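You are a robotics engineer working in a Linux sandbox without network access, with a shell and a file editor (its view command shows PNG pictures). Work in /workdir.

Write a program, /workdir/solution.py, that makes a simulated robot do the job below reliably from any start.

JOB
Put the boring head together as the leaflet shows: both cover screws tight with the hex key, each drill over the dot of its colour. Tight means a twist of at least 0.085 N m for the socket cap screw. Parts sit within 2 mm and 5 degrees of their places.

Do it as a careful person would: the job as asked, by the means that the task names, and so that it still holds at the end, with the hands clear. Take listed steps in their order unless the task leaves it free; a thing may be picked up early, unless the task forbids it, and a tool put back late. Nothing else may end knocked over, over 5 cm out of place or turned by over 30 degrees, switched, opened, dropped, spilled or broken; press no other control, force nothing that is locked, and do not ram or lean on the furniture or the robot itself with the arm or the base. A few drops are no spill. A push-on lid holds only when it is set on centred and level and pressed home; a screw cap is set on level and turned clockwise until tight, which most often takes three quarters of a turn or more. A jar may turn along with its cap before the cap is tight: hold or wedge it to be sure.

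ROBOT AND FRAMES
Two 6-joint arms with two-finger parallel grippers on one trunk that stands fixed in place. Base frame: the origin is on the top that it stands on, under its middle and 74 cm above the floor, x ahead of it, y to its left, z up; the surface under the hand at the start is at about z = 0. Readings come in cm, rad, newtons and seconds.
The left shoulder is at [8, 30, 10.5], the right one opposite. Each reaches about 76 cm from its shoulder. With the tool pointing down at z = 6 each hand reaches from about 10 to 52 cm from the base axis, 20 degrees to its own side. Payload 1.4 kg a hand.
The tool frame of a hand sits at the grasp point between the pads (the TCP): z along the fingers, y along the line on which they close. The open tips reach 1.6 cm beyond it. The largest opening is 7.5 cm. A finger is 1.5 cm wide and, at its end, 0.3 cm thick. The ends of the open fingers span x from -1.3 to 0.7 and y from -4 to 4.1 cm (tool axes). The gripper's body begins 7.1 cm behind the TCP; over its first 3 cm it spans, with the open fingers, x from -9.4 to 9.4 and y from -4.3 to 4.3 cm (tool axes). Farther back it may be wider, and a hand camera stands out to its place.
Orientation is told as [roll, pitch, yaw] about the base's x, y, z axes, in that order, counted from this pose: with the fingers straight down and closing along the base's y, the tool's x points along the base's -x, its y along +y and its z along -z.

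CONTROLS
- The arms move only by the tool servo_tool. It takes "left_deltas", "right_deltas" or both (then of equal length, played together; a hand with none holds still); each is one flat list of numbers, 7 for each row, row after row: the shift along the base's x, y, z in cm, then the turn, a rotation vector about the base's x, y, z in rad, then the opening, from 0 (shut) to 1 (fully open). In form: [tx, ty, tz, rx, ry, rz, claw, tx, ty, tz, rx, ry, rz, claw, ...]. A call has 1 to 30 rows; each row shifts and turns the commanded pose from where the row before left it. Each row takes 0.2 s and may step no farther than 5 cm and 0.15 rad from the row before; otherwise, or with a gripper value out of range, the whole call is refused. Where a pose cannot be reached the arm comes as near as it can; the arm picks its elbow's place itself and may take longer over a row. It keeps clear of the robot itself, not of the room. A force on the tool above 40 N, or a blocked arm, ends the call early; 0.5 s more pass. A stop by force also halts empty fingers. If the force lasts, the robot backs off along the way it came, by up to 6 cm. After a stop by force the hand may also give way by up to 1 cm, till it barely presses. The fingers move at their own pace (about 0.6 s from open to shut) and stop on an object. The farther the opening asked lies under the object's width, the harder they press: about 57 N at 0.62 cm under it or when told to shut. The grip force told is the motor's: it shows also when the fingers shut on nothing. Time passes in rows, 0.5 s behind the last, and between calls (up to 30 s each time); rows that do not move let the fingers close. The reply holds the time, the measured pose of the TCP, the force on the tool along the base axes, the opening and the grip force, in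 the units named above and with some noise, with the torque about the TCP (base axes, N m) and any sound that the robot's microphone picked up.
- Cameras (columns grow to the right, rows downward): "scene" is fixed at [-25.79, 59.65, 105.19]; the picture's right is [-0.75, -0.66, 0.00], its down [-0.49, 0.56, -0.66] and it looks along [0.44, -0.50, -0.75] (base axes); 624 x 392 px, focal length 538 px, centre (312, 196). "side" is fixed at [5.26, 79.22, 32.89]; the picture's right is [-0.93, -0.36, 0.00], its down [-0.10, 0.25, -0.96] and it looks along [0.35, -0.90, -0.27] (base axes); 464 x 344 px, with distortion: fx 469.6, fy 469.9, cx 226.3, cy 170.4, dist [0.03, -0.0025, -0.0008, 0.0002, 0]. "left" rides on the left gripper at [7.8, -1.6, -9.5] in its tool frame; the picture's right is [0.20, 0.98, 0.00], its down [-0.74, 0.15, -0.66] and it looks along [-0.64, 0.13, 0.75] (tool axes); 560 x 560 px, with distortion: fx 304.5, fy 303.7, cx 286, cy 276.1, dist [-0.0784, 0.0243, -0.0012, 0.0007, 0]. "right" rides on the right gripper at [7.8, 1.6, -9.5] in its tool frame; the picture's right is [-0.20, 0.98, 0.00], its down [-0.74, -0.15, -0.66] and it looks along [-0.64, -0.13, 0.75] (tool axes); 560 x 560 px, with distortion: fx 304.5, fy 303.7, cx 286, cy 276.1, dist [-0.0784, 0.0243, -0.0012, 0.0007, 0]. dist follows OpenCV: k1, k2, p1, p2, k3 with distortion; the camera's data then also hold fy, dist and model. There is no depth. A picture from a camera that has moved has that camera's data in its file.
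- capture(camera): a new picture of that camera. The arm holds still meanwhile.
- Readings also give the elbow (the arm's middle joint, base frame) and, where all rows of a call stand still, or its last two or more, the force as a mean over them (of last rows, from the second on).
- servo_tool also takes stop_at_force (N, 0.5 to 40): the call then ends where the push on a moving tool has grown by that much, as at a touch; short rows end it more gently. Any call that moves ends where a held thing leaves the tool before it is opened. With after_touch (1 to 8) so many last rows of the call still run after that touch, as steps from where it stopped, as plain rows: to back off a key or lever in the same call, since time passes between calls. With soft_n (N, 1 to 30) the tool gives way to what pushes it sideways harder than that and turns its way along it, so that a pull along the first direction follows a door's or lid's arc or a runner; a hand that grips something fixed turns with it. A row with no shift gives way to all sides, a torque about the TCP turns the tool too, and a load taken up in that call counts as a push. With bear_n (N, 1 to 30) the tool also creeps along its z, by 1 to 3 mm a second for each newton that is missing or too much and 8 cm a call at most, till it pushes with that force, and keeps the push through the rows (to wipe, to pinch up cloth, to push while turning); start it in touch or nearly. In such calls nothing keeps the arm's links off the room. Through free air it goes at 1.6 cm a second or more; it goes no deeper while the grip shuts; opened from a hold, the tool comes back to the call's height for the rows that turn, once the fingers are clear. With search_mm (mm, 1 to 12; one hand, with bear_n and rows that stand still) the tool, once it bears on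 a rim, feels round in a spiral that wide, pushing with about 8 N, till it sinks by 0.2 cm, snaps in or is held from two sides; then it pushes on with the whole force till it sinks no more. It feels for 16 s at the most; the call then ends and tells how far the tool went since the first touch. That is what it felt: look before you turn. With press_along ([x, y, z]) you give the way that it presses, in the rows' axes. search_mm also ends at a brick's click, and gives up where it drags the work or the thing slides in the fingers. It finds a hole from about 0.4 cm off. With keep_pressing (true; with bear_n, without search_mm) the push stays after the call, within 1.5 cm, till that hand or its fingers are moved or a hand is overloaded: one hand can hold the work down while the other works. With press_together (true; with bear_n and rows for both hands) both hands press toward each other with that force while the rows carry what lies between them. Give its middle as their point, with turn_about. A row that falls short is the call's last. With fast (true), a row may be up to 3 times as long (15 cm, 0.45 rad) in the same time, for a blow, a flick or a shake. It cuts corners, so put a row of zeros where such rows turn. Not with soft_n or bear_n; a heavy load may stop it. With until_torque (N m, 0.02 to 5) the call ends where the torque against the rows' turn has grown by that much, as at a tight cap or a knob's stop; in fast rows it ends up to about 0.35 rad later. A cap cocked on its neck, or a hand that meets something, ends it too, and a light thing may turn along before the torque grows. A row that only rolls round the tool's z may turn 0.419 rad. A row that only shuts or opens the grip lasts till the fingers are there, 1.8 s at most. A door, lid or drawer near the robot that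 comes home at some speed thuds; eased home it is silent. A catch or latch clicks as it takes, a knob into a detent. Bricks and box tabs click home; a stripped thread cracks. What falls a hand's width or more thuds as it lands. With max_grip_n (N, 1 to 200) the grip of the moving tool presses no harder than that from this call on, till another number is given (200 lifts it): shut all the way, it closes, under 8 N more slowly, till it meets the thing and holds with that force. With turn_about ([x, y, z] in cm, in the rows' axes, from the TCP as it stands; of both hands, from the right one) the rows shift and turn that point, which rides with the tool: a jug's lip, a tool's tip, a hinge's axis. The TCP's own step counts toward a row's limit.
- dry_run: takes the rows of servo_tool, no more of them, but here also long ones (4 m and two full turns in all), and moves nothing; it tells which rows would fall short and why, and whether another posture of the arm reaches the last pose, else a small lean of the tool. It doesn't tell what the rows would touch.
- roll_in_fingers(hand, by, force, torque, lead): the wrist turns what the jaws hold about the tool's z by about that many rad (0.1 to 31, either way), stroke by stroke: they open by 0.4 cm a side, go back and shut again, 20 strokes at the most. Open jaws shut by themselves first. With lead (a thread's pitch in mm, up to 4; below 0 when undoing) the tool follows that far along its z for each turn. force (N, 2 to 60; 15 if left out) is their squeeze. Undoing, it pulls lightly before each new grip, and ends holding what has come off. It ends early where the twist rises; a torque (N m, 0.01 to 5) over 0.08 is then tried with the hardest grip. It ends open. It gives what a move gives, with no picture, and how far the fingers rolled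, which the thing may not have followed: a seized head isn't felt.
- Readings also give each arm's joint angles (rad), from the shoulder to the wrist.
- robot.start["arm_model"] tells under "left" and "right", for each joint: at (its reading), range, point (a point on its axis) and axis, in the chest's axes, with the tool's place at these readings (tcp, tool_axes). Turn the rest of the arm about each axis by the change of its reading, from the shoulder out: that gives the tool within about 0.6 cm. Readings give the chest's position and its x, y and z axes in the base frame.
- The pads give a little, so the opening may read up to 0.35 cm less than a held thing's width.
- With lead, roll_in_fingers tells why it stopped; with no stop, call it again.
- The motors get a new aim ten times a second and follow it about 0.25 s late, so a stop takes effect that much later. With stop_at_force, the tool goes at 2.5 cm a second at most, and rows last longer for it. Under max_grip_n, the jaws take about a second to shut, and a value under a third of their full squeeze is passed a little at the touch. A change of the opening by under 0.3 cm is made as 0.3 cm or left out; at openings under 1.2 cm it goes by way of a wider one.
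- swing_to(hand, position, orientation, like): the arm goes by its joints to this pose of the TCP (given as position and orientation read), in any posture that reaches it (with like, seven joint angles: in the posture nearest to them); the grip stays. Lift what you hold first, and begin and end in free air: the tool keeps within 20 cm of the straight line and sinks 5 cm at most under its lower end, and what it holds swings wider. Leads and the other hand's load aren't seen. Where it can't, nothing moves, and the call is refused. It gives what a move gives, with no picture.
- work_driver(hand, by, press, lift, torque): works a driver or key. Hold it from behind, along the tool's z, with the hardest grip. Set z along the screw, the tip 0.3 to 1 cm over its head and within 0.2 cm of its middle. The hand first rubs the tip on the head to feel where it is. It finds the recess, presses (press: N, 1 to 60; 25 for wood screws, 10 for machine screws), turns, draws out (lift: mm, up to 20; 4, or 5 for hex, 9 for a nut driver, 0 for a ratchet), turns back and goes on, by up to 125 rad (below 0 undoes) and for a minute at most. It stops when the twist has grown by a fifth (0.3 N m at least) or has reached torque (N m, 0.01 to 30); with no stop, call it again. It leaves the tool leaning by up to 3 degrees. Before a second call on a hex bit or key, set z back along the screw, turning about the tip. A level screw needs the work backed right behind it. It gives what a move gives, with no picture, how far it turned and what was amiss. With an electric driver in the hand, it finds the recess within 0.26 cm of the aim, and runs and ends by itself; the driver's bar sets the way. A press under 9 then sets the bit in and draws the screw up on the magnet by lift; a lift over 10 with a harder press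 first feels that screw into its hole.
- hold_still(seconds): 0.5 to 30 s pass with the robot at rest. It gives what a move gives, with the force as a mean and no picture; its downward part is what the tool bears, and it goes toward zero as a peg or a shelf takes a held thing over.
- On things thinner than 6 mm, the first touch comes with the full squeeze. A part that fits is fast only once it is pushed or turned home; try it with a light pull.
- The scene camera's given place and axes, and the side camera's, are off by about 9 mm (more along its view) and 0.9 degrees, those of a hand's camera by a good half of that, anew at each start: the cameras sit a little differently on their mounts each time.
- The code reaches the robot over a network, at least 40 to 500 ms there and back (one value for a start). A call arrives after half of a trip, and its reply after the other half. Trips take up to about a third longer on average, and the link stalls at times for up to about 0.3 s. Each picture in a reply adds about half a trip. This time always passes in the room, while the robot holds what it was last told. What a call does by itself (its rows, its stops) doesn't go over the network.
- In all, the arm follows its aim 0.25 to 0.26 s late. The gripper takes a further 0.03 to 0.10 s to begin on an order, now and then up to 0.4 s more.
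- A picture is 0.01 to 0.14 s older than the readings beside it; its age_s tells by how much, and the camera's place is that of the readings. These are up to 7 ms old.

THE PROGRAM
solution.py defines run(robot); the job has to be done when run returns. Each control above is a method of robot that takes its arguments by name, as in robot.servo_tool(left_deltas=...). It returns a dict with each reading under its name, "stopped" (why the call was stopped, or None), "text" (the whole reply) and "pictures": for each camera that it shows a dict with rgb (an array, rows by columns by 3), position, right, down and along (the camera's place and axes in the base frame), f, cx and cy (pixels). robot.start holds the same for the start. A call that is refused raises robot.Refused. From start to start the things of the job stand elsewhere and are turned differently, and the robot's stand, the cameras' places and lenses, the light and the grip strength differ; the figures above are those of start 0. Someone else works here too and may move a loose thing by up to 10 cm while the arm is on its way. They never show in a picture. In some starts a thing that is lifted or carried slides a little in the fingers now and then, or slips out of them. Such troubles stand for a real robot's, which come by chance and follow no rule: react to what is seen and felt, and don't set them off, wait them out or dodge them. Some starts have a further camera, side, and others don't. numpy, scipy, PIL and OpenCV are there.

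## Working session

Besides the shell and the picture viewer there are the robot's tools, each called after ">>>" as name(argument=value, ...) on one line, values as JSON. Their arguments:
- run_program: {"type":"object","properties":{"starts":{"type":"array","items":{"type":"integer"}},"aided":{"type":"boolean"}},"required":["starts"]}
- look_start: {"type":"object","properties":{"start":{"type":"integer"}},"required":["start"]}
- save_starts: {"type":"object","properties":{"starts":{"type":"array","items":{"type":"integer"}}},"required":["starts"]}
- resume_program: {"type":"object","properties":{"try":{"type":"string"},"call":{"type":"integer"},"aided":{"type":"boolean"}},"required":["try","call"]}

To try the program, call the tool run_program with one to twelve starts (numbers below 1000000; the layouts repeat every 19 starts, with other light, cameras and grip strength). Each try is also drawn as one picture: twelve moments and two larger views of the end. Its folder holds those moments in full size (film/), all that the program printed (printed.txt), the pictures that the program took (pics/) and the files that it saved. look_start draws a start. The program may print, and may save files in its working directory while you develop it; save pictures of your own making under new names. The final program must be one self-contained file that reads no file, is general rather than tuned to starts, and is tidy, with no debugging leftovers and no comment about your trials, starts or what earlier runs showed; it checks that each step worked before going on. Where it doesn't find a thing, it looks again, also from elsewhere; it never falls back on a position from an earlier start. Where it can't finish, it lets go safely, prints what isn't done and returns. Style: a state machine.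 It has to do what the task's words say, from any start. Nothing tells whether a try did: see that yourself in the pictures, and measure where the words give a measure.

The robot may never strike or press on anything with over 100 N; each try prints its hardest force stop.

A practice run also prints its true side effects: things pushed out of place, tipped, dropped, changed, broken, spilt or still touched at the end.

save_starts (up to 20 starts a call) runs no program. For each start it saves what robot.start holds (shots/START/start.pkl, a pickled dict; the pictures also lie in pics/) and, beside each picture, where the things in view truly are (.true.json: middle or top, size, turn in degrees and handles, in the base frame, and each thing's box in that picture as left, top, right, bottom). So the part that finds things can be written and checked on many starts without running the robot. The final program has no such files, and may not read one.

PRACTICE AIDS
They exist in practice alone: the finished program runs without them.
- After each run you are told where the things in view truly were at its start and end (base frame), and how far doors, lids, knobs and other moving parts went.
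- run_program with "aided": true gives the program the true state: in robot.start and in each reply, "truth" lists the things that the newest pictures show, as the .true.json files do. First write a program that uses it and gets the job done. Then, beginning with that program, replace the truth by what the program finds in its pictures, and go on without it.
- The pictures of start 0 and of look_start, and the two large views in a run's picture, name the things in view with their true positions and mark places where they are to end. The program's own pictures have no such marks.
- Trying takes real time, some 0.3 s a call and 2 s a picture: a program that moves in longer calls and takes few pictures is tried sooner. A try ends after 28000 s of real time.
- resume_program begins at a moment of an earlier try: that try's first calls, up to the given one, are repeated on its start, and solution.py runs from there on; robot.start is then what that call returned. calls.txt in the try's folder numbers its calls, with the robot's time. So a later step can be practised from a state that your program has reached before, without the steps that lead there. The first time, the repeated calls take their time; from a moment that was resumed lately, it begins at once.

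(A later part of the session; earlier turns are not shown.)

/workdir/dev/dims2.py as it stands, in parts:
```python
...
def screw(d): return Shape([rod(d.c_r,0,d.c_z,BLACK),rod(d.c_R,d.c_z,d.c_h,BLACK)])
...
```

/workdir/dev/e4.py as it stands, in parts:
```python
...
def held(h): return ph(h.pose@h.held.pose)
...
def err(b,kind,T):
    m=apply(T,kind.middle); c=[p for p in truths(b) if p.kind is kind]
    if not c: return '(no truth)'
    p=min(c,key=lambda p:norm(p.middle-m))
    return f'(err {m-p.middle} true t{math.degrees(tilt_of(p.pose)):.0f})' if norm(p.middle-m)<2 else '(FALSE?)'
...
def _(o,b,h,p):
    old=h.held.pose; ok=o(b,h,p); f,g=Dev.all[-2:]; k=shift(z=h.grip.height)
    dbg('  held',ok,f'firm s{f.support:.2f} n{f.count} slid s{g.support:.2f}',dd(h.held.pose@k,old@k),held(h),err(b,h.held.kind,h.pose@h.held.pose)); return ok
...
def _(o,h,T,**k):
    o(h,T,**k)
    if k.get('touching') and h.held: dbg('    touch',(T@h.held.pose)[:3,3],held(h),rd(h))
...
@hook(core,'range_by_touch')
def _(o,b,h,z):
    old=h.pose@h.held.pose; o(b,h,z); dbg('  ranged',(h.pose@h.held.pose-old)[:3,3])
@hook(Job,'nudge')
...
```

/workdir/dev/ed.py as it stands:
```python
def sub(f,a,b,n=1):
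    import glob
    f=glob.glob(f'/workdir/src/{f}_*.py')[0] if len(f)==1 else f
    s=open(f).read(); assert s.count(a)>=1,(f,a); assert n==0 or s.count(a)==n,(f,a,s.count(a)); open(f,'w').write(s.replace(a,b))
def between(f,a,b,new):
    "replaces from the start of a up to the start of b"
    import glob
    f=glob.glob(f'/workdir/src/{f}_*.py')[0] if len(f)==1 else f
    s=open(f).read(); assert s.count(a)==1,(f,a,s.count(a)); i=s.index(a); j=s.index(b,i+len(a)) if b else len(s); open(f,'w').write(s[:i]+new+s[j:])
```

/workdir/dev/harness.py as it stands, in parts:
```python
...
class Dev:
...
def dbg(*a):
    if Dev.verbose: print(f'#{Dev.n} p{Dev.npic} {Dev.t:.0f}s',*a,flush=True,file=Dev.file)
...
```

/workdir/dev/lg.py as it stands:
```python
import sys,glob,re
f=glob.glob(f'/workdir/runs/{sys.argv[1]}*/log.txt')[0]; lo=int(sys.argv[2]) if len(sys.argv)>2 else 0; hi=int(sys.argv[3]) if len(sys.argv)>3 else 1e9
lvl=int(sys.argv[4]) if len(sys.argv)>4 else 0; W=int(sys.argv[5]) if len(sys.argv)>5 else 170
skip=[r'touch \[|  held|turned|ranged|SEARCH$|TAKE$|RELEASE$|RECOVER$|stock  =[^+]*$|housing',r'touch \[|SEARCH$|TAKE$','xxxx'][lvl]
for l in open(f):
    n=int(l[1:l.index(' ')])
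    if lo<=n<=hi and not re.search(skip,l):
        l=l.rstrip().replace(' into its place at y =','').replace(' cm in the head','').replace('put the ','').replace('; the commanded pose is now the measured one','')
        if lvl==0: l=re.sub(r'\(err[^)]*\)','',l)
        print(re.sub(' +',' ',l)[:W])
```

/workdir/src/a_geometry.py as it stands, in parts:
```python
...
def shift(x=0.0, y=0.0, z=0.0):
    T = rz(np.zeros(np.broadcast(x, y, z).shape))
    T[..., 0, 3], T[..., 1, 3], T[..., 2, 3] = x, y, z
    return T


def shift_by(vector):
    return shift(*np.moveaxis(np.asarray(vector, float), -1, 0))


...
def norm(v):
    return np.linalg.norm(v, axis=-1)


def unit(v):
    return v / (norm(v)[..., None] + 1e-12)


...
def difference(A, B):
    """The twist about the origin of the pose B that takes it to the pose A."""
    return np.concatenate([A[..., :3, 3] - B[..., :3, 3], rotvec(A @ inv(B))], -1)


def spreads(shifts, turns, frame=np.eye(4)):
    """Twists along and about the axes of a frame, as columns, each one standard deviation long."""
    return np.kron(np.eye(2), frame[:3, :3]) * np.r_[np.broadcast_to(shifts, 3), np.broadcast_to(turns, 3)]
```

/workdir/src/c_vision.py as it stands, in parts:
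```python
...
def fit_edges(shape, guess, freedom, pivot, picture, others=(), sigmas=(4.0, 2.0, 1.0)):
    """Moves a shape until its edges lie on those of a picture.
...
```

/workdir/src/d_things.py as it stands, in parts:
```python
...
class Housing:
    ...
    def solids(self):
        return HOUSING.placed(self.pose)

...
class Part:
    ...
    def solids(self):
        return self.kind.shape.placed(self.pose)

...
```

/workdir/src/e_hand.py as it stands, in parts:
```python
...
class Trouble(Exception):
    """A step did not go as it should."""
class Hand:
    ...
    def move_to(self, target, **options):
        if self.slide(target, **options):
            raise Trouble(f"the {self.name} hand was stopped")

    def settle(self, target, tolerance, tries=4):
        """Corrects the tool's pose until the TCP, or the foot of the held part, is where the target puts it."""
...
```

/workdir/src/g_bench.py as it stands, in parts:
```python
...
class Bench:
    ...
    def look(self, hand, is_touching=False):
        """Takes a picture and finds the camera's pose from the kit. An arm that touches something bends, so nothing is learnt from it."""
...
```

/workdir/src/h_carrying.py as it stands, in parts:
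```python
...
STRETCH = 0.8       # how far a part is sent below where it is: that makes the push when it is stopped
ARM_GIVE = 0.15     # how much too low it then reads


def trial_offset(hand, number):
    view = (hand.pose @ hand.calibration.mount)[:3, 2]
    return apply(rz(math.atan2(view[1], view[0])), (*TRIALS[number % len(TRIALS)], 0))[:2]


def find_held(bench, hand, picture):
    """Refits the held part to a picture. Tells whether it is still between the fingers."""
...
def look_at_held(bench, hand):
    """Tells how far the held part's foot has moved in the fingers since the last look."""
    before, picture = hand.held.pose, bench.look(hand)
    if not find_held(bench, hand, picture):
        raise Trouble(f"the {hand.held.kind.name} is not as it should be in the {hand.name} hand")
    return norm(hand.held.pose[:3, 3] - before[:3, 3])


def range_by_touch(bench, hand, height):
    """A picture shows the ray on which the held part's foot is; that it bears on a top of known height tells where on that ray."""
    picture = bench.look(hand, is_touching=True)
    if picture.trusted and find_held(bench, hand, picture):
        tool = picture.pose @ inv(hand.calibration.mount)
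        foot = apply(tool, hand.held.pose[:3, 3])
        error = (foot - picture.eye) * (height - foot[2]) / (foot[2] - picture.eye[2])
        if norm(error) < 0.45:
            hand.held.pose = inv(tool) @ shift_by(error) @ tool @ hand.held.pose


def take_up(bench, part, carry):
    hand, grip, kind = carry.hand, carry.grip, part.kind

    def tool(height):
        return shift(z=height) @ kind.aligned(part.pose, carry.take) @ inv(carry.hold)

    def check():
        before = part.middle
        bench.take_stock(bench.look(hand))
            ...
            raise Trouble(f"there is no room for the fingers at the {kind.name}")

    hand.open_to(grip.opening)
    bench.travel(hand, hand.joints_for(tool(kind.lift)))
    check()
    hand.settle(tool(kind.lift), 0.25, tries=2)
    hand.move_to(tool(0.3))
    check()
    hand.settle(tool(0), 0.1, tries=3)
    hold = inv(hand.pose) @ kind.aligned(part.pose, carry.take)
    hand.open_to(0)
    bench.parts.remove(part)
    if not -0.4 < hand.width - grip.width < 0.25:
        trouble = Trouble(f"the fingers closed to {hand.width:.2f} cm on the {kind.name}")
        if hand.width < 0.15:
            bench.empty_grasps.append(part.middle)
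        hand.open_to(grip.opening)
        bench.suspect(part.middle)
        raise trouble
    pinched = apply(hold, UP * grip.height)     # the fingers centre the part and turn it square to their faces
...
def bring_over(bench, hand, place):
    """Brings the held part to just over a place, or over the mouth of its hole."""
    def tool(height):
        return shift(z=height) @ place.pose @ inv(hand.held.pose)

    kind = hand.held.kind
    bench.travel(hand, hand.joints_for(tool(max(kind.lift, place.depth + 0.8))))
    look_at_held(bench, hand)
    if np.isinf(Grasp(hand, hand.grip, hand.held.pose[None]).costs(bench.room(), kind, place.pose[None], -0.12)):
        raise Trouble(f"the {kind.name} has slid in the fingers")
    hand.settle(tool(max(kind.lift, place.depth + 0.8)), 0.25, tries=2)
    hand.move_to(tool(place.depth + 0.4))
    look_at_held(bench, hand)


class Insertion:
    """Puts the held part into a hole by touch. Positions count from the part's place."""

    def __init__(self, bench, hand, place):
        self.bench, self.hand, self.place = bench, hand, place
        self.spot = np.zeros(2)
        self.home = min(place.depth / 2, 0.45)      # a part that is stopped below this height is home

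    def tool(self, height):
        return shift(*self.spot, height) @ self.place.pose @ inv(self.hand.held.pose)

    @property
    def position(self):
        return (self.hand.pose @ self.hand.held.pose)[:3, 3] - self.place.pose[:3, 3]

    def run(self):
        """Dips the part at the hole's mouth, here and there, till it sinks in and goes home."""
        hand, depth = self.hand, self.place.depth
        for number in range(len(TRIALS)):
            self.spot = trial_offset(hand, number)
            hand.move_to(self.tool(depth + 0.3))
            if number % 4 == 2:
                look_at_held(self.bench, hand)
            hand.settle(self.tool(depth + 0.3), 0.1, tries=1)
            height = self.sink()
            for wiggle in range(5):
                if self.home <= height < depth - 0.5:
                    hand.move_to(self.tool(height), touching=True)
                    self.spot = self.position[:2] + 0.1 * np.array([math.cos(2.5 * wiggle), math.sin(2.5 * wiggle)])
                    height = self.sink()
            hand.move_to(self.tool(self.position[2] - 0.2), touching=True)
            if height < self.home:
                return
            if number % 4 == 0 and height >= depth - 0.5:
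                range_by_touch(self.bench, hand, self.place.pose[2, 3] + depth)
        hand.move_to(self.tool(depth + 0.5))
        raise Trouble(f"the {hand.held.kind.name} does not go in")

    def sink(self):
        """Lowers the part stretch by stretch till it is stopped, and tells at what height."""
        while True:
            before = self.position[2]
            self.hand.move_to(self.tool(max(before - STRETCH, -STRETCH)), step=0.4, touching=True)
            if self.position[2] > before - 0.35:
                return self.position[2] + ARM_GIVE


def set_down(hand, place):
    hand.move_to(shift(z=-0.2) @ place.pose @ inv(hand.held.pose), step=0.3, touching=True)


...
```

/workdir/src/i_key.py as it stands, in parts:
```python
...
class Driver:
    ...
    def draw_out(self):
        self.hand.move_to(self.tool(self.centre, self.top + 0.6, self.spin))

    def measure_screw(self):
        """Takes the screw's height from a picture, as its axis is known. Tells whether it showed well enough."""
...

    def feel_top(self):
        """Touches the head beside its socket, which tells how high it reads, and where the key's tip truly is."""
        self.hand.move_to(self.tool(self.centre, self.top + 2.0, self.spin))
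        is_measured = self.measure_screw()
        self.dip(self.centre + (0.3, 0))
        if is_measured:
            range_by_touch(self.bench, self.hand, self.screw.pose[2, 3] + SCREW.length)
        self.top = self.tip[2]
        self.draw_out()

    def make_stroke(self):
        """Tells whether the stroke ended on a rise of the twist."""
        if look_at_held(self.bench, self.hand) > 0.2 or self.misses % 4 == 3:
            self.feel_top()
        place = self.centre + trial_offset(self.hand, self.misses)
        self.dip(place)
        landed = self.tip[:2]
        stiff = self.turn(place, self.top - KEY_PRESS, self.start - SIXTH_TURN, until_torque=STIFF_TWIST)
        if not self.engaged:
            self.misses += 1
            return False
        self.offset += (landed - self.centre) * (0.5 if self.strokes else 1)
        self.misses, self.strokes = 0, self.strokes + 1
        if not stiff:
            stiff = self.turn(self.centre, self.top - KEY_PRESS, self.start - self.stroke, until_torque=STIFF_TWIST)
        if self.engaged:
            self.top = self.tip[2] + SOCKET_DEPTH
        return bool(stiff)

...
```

View /workdir/v/k.png

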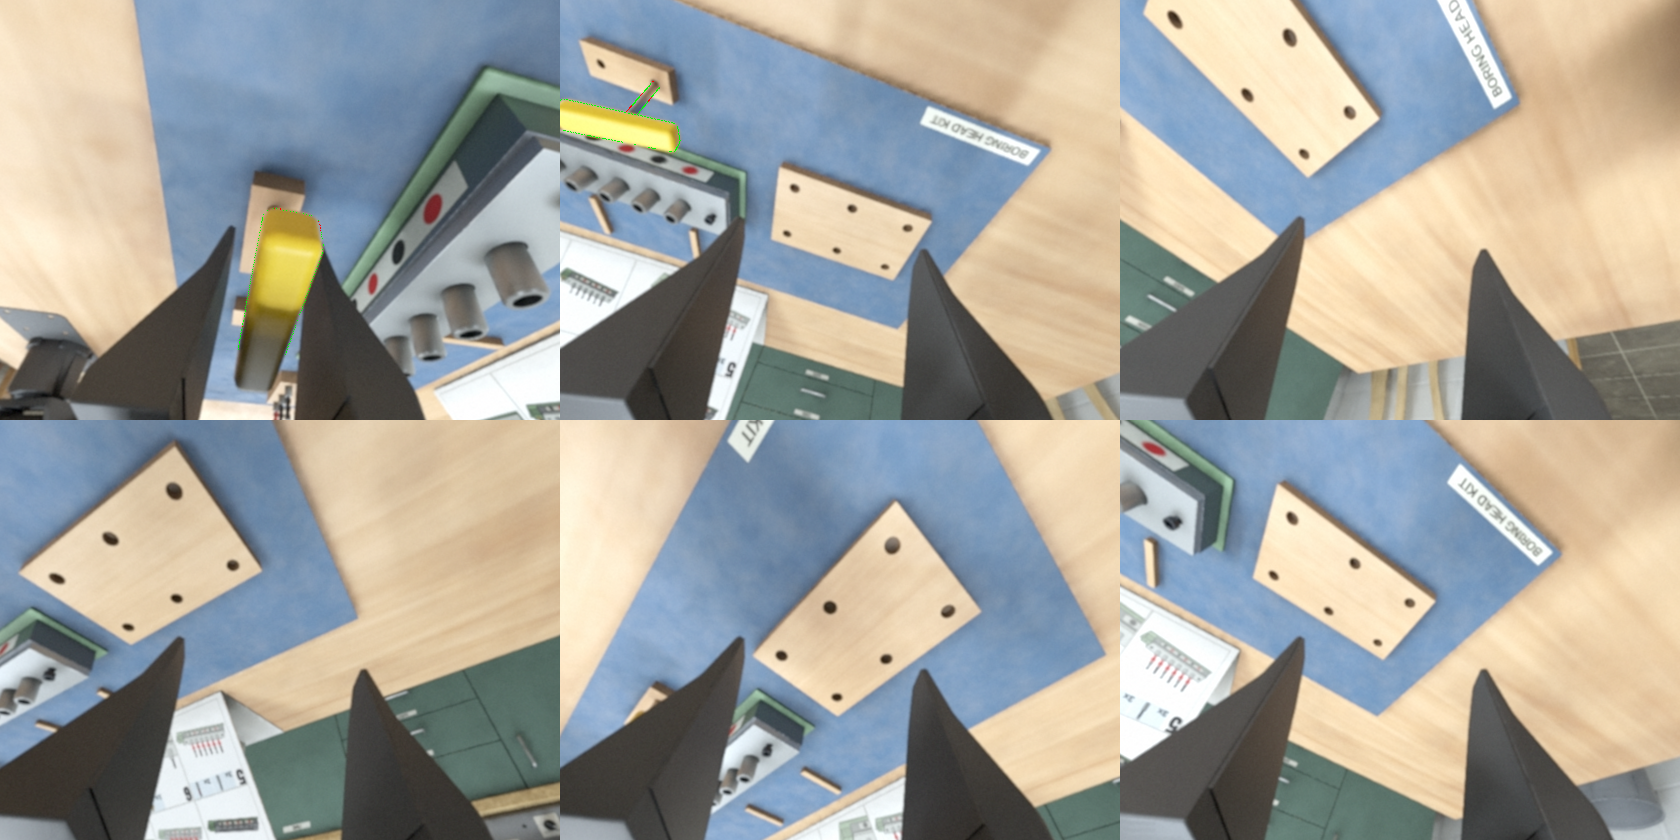

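```bash
cd /workdir/dev; cat > /tmp/p2.py <<'EOF'
from ed import *
between('h','def range_by_touch(','def take_up(','''def sink(hand, goal, deepest):
    """Lowers the held part stretch by stretch, to some depth under a pose at most. Tells how far over that pose it was stopped."""
    def height():
        return (hand.pose @ hand.held.pose)[2, 3] - goal[2, 3]

    while True:
        before = height()
        hand.move_to(shift(z=max(before - STRETCH, -deepest)) @ goal @ inv(hand.held.pose), step=0.4, touching=True)
        if height() > before - 0.35:
            return height() + ARM_GIVE


def range_by_touch(bench, hand, height, most):
    """A picture shows the ray on which the held part's foot is; that it bears on a top of known height tells where on that ray."""
    picture = bench.look(hand, is_touching=True)
    if picture.trusted and find_held(bench, hand, picture):
        tool = picture.pose @ inv(hand.calibration.mount)
        pose = tool @ hand.held.pose
        error = (pose[:3, 3] - picture.eye) * (height - pose[2, 3]) / (pose[2, 3] - picture.eye[2])
        if norm(error) < most:
            fit = fit_edges(hand.held.kind.shape, shift_by(error) @ pose, spreads(0.002, 0.06 * norm(error) + 0.001, tool), pose[:3, 3] + error,
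                            picture, bench.fixtures + bench.solids(), (6, 3, 1.5, 1))
            hand.held.pose = inv(tool) @ fit.pose


def range_key(bench, hand, mouth):
    """The key is long, and may be far from where it seems: it is set down on the top beside a hole, and left hovering there."""
    across = unit(np.cross(UP, (hand.pose @ hand.calibration.mount)[:3, 2]))
    beside = shift_by(math.copysign(0.95, -across @ mouth[:3, 3]) * across) @ mouth
    hand.settle(shift(z=KEY_HOVER) @ beside @ inv(hand.held.pose), 0.15, tries=2)
    height = sink(hand, beside, 2.4)
    hand.move_to(shift(z=height - ARM_GIVE - 0.2) @ beside @ inv(hand.held.pose), touching=True)
    range_by_touch(bench, hand, mouth[2, 3], 2.0)
    hand.move_to(shift(z=KEY_HOVER) @ beside @ inv(hand.held.pose))


''')
sub('h','''ARM_GIVE = 0.15     # how much too low it then reads
''','''ARM_GIVE = 0.15     # how much too low it then reads
KEY_HOVER = 2.2     # over the mouth of a hole, which clears the head of a screw in it
''')
sub('h','''    hand.settle(tool(0), 0.1, tries=3)
''','''    hand.settle(tool(0), 0.1, tries=3)
    if norm(difference(hand.pose, tool(0))[:3]) > 0.35:
        raise Trouble(f"the fingers don't get down to the {kind.name}")
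''')
between('h','class Insertion:','def set_down(','''class Insertion:
    """Puts the held part into a hole by touch. Positions count from the part's place."""

    def __init__(self, bench, hand, place):
        self.bench, self.hand, self.place = bench, hand, place
        self.spot = np.zeros(2)
        self.home = min(place.depth / 2, 0.45)      # a part that is stopped below this height is home

    def tool(self, height):
        return shift(*self.spot, height) @ self.place.pose @ inv(self.hand.held.pose)

    @property
    def position(self):
        return (self.hand.pose @ self.hand.held.pose)[:3, 3] - self.place.pose[:3, 3]

    def dip(self):
        return sink(self.hand, shift(*self.spot) @ self.place.pose, STRETCH)

    def run(self):
        """Dips the part at the hole's mouth, here and there, till it sinks in and goes home."""
        hand, depth, mouth = self.hand, self.place.depth, shift(z=self.place.depth) @ self.place.pose
        for number in range(len(TRIALS)):
            if hand.held.kind is KEY and number % 5 == 0:
                hand.move_to(self.tool(depth + KEY_HOVER))
                range_key(self.bench, hand, mouth)
            self.spot = trial_offset(hand, number)
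            hand.move_to(self.tool(depth + 0.3))
            if number % 4 == 2:
                look_at_held(self.bench, hand)
            hand.settle(self.tool(depth + 0.3), 0.1, tries=1)
            height = self.dip()
            for wiggle in range(5):
                if self.home <= height < depth - 0.5:
                    hand.move_to(self.tool(height), touching=True)
                    self.spot = self.position[:2] + 0.1 * np.array([math.cos(2.5 * wiggle), math.sin(2.5 * wiggle)])
                    height = self.dip()
            hand.move_to(self.tool(self.position[2] - 0.2), touching=True)
            if height < self.home:
                return
            if number % 4 == 0 and height >= depth - 0.5:
                range_by_touch(self.bench, hand, mouth[2, 3], 0.45)
        hand.move_to(self.tool(depth + 0.5))
        raise Trouble(f"the {hand.held.kind.name} does not go in")


''')
sub('h','''    hand.move_to(tool(place.depth + 0.4))
''','''    hand.move_to(tool(place.depth + (KEY_HOVER if kind is KEY else 0.4)))
''')
between('i','    def feel_top(self):','    def make_stroke(','''    def feel_top(self):
        """Touches the cover to learn where the key's tip truly is, and the head beside its socket to learn how high that reads."""
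        self.hand.move_to(self.tool(self.centre, self.top + 2.0, self.spin))
        if self.measure_screw():
            self.top = self.screw.pose[2, 3] + SCREW.length - ARM_GIVE
        range_key(self.bench, self.hand, shift(*self.centre, BODY_TOP + COVER_THICKNESS) @ rz(self.spin))
        self.dip(self.centre + (0.3, 0))
        self.top = self.tip[2]
        self.draw_out()

''')
sub('/workdir/dev/e4.py','''def _(o,b,h,z):
    old=h.pose@h.held.pose; o(b,h,z); dbg('  ranged',(h.pose@h.held.pose-old)[:3,3])''','''def _(o,b,h,z,m):
    old=h.pose@h.held.pose; o(b,h,z,m); dbg('  ranged',dd(h.pose@h.held.pose,old),f's{Dev.last.support:.2f}',err(b,h.held.kind,h.pose@h.held.pose))''')
EOF
PYTHONPATH=$PYTHONPATH:. python /tmp/p2.py; python -c "import e4"; grep -n "APPROACH" ../runs/030_start5[89]/log.txt | head; python lg.py 030_start58 0 3000 2 200 | grep -A22 -m1 "APPROACH"
```

```text
../runs/030_start58/log.txt:219:#415 p94 631s APPROACH
../runs/030_start58/log.txt:319:#635 p128 1014s APPROACH
../runs/030_start58/log.txt:392:#803 p156 1262s APPROACH
../runs/030_start59/log.txt:166:#345 p89 451s APPROACH
../runs/030_start59/log.txt:243:#501 p113 702s APPROACH
../runs/030_start59/log.txt:311:#664 p140 887s APPROACH
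#415 p94 631s APPROACH
#417 p95 634s held True firm s0.75 n144 slid s0.76 [ 0.01 -0. 0. ] [0. 0. 0.1] [-0.40 -11.17 8.03] t0.3 h-47 (no truth)
#422 p96 642s touch [ 0.3 -11.28 5.24] [0.49 -11.24 5.81] t0.5 h-155 F[ 2. 1.8 15.3] T[ 0.09 0.13 -0.03] w1.30
#423 p97 642s look right no kit fit s0.76 n881
#423 p97 642s held True firm s0.68 n140 slid s0.68 [ 0.01 -0.01 0. ] [-0. 0. 0.1] [0.49 -11.25 5.80] t0.4 h-162 (no truth)
#423 p97 642s ranged [ 0. 0. -0.02]
#425 p98 644s held True firm s0.68 n144 slid s0.69 [ 0. -0. -0.01] [-0. 0. 0.1] [0.49 -11.25 6.41] t0.3 h-179 (no truth)
#429 p98 650s touch [ 0. -11.28 4.99] [0.01 -11.31 5.78] t0.9 h-155 F[-3.2 -2.9 11.3] T[ 0.11 0.06 -0.01] w1.30
#430 p98 652s turned False [-0.02 -11.35 5.75] t0.8 h165 top 5.79 c[ 0. -11.28] spin 2.62 F[-4.4 -3.8 10.6] T[ 0.2 -0.04 0.11] w1.30
#433 p99 656s held True firm s0.71 n139 slid s0.71 [ 0. 0. -0.01] [-0.1 0.1 -0.1] [0.05 -11.37 6.49] t0.2 h105 (no truth)
#437 p99 662s touch [ 0. -11.28 4.99] [0.02 -11.31 5.77] t0.7 h-158 F[ 1.6 0.9 14.6] T[0.09 0.1 0.06] w1.30
#438 p99 664s turned False [0.00 -11.36 5.80] t1.0 h-165 top 5.79 c[ 0. -11.28] spin 2.62 F[ 2.4 2.3 15.9] T[0.06 0.07 0.08] w1.30
#441 p100 668s held True firm s0.71 n143 slid s0.72 [ 0.01 -0. -0.01] [0. 0.1 0.1] [0.12 -11.29 6.38] t0.2 h46 (no truth)
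#445 p100 674s touch [ 0. -11.28 4.99] [0.02 -11.32 5.79] t0.4 h-159 F[ 2.2 1.6 15.1] T[ 0.04 0.11 -0.01] w1.30
#446 p100 677s turned False [-0.03 -11.21 5.75] t0.7 h-146 top 5.79 c[ 0. -11.28] spin 2.62 F[ 0.7 0.8 13.7] T[0.06 0.06 0.07] w1.30
#449 p101 681s held True firm s0.68 n140 slid s0.68 [ 0. 0.01 -0.01] [-0. 0. -0.1] [-0.02 -11.39 6.31] t0.1 h23 (no truth)
#455 p102 689s touch [ 0.3 -11.28 4.99] [0.30 -11.30 5.79] t0.5 h-96 F[ 1.2 2.6 15.7] T[0.12 0.13 0.04] w1.30
#456 p103 689s look right no kit fit s0.76 n777
#456 p103 689s held True firm s0.68 n137 slid s0.68 [ 0. -0.01 -0.01] [ 0. -0.1 0.1] [0.30 -11.29 5.80] t0.5 h-93 (no truth)
#456 p103 689s ranged [0.01 0. 0.02]
#461 p103 696s touch [ -0.03 -11.21 5.01] [-0.02 -11.22 5.68] t0.5 h-156 F[ 3.2 1.5 15.1] T[0.16 0.18 0.03] w1.30
#462 p103 698s turned False [0.07 -11.17 5.69] t0.9 h178 top 5.81 c[ 0. -11.28] spin 2.62 F[ 1.8 1.2 12.3] T[0.11 0.04 0.1 ] w1.30
#465 p104 702s held True firm s0.72 n140 slid s0.71 [ 0.01 0. -0. ] [-0. 0.1 0. ] [-0.01 -11.42 6.38] t0.6 h89 (no truth)Traceback (most recent call last):
  File "/workdir/dev/lg.py", line 10, in <module>
    print(re.sub(' +',' ',l)[:W])
    ~~~~~^^^^^^^^^^^^^^^^^^^^^^^^
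BrokenPipeError: [Errno 32] Broken pipe
```

```bash
cd /workdir/dev; (python plan0.py 0 1 2 3 4 5 6 7 8 9 > /tmp/plan_a.txt 2>&1 &) ; python plan0.py 10 11 12 13 14 15 16 17 18 > /tmp/plan_b.txt 2>&1; sleep 20; grep -h -E "LAYOUT|STUCK|State|Setback|Error" /tmp/plan_a.txt /tmp/plan_b.txt | cut -c1-200
```

```text
LAYOUT 0 (37.5, -5) ['screw']
   STUCK put the screw into its place at y = 11.2 cm in the head []
   State.INSPECT
LAYOUT 1 (37.5, 5) []
   State.INSPECT
LAYOUT 2 (37.5, 5) []
   State.INSPECT
LAYOUT 3 (32.5, 5) []
   State.INSPECT
LAYOUT 4 (32.5, -10) []
   State.INSPECT
LAYOUT 5 (37.5, 0) []
   State.INSPECT
LAYOUT 6 (37.5, 5) []
   State.INSPECT
LAYOUT 7 (32.5, -5) ['screw']
   STUCK put the screw into its place at y = 11.2 cm in the head []
   State.INSPECT
LAYOUT 8 (37.5, 5) ['screw']
   STUCK put the screw into its place at y = -11.2 cm in the head []
   STUCK put the screw into its place at y = 11.2 cm in the head []
   State.INSPECT
LAYOUT 9 (37.5, 10) []
   State.INSPECT
LAYOUT 10 (32.5, 10) ['screw']
   STUCK put the screw into its place at y = 11.2 cm in the head []
   State.INSPECT
LAYOUT 11 (37.5, 5) []
   State.INSPECT
LAYOUT 12 (37.5, 5) ['screw']
   STUCK put the screw into its place at y = -11.2 cm in the head []
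   STUCK put the screw into its place at y = 11.2 cm in the head []
   State.INSPECT
LAYOUT 13 (32.5, 10) []
   State.INSPECT
LAYOUT 14 (37.5, 5) []
   State.INSPECT
LAYOUT 15 (32.5, 10) []
   State.INSPECT
LAYOUT 16 (37.5, -5) []
   State.INSPECT
LAYOUT 17 (37.5, 5) ['screw']
   STUCK put the screw into its place at y = -11.2 cm in the head []
   STUCK put the screw into its place at y = 11.2 cm in the head []
   State.INSPECT
LAYOUT 18 (32.5, 5) ['screw', 'black drill']
   STUCK put the screw into its place at y = -11.2 cm in the head []
   STUCK put the screw into its place at y = 11.2 cm in the head []
   STUCK put the black drill into its place at y = -8.0 cm in the head []
   State.INSPECT
```

```bash
cd /workdir; cat solution.py; df -h /workdir | tail -1; du -sh runs
```

```text
import sys; sys.path.insert(0,'/workdir/dev')
from e4 import *
def run(robot):
    Dev.limit=2600; launch(robot, lambda r: Job(r).run())
/dev/vda        252G  6.5G   75G   8% /
5.0G	runs
```

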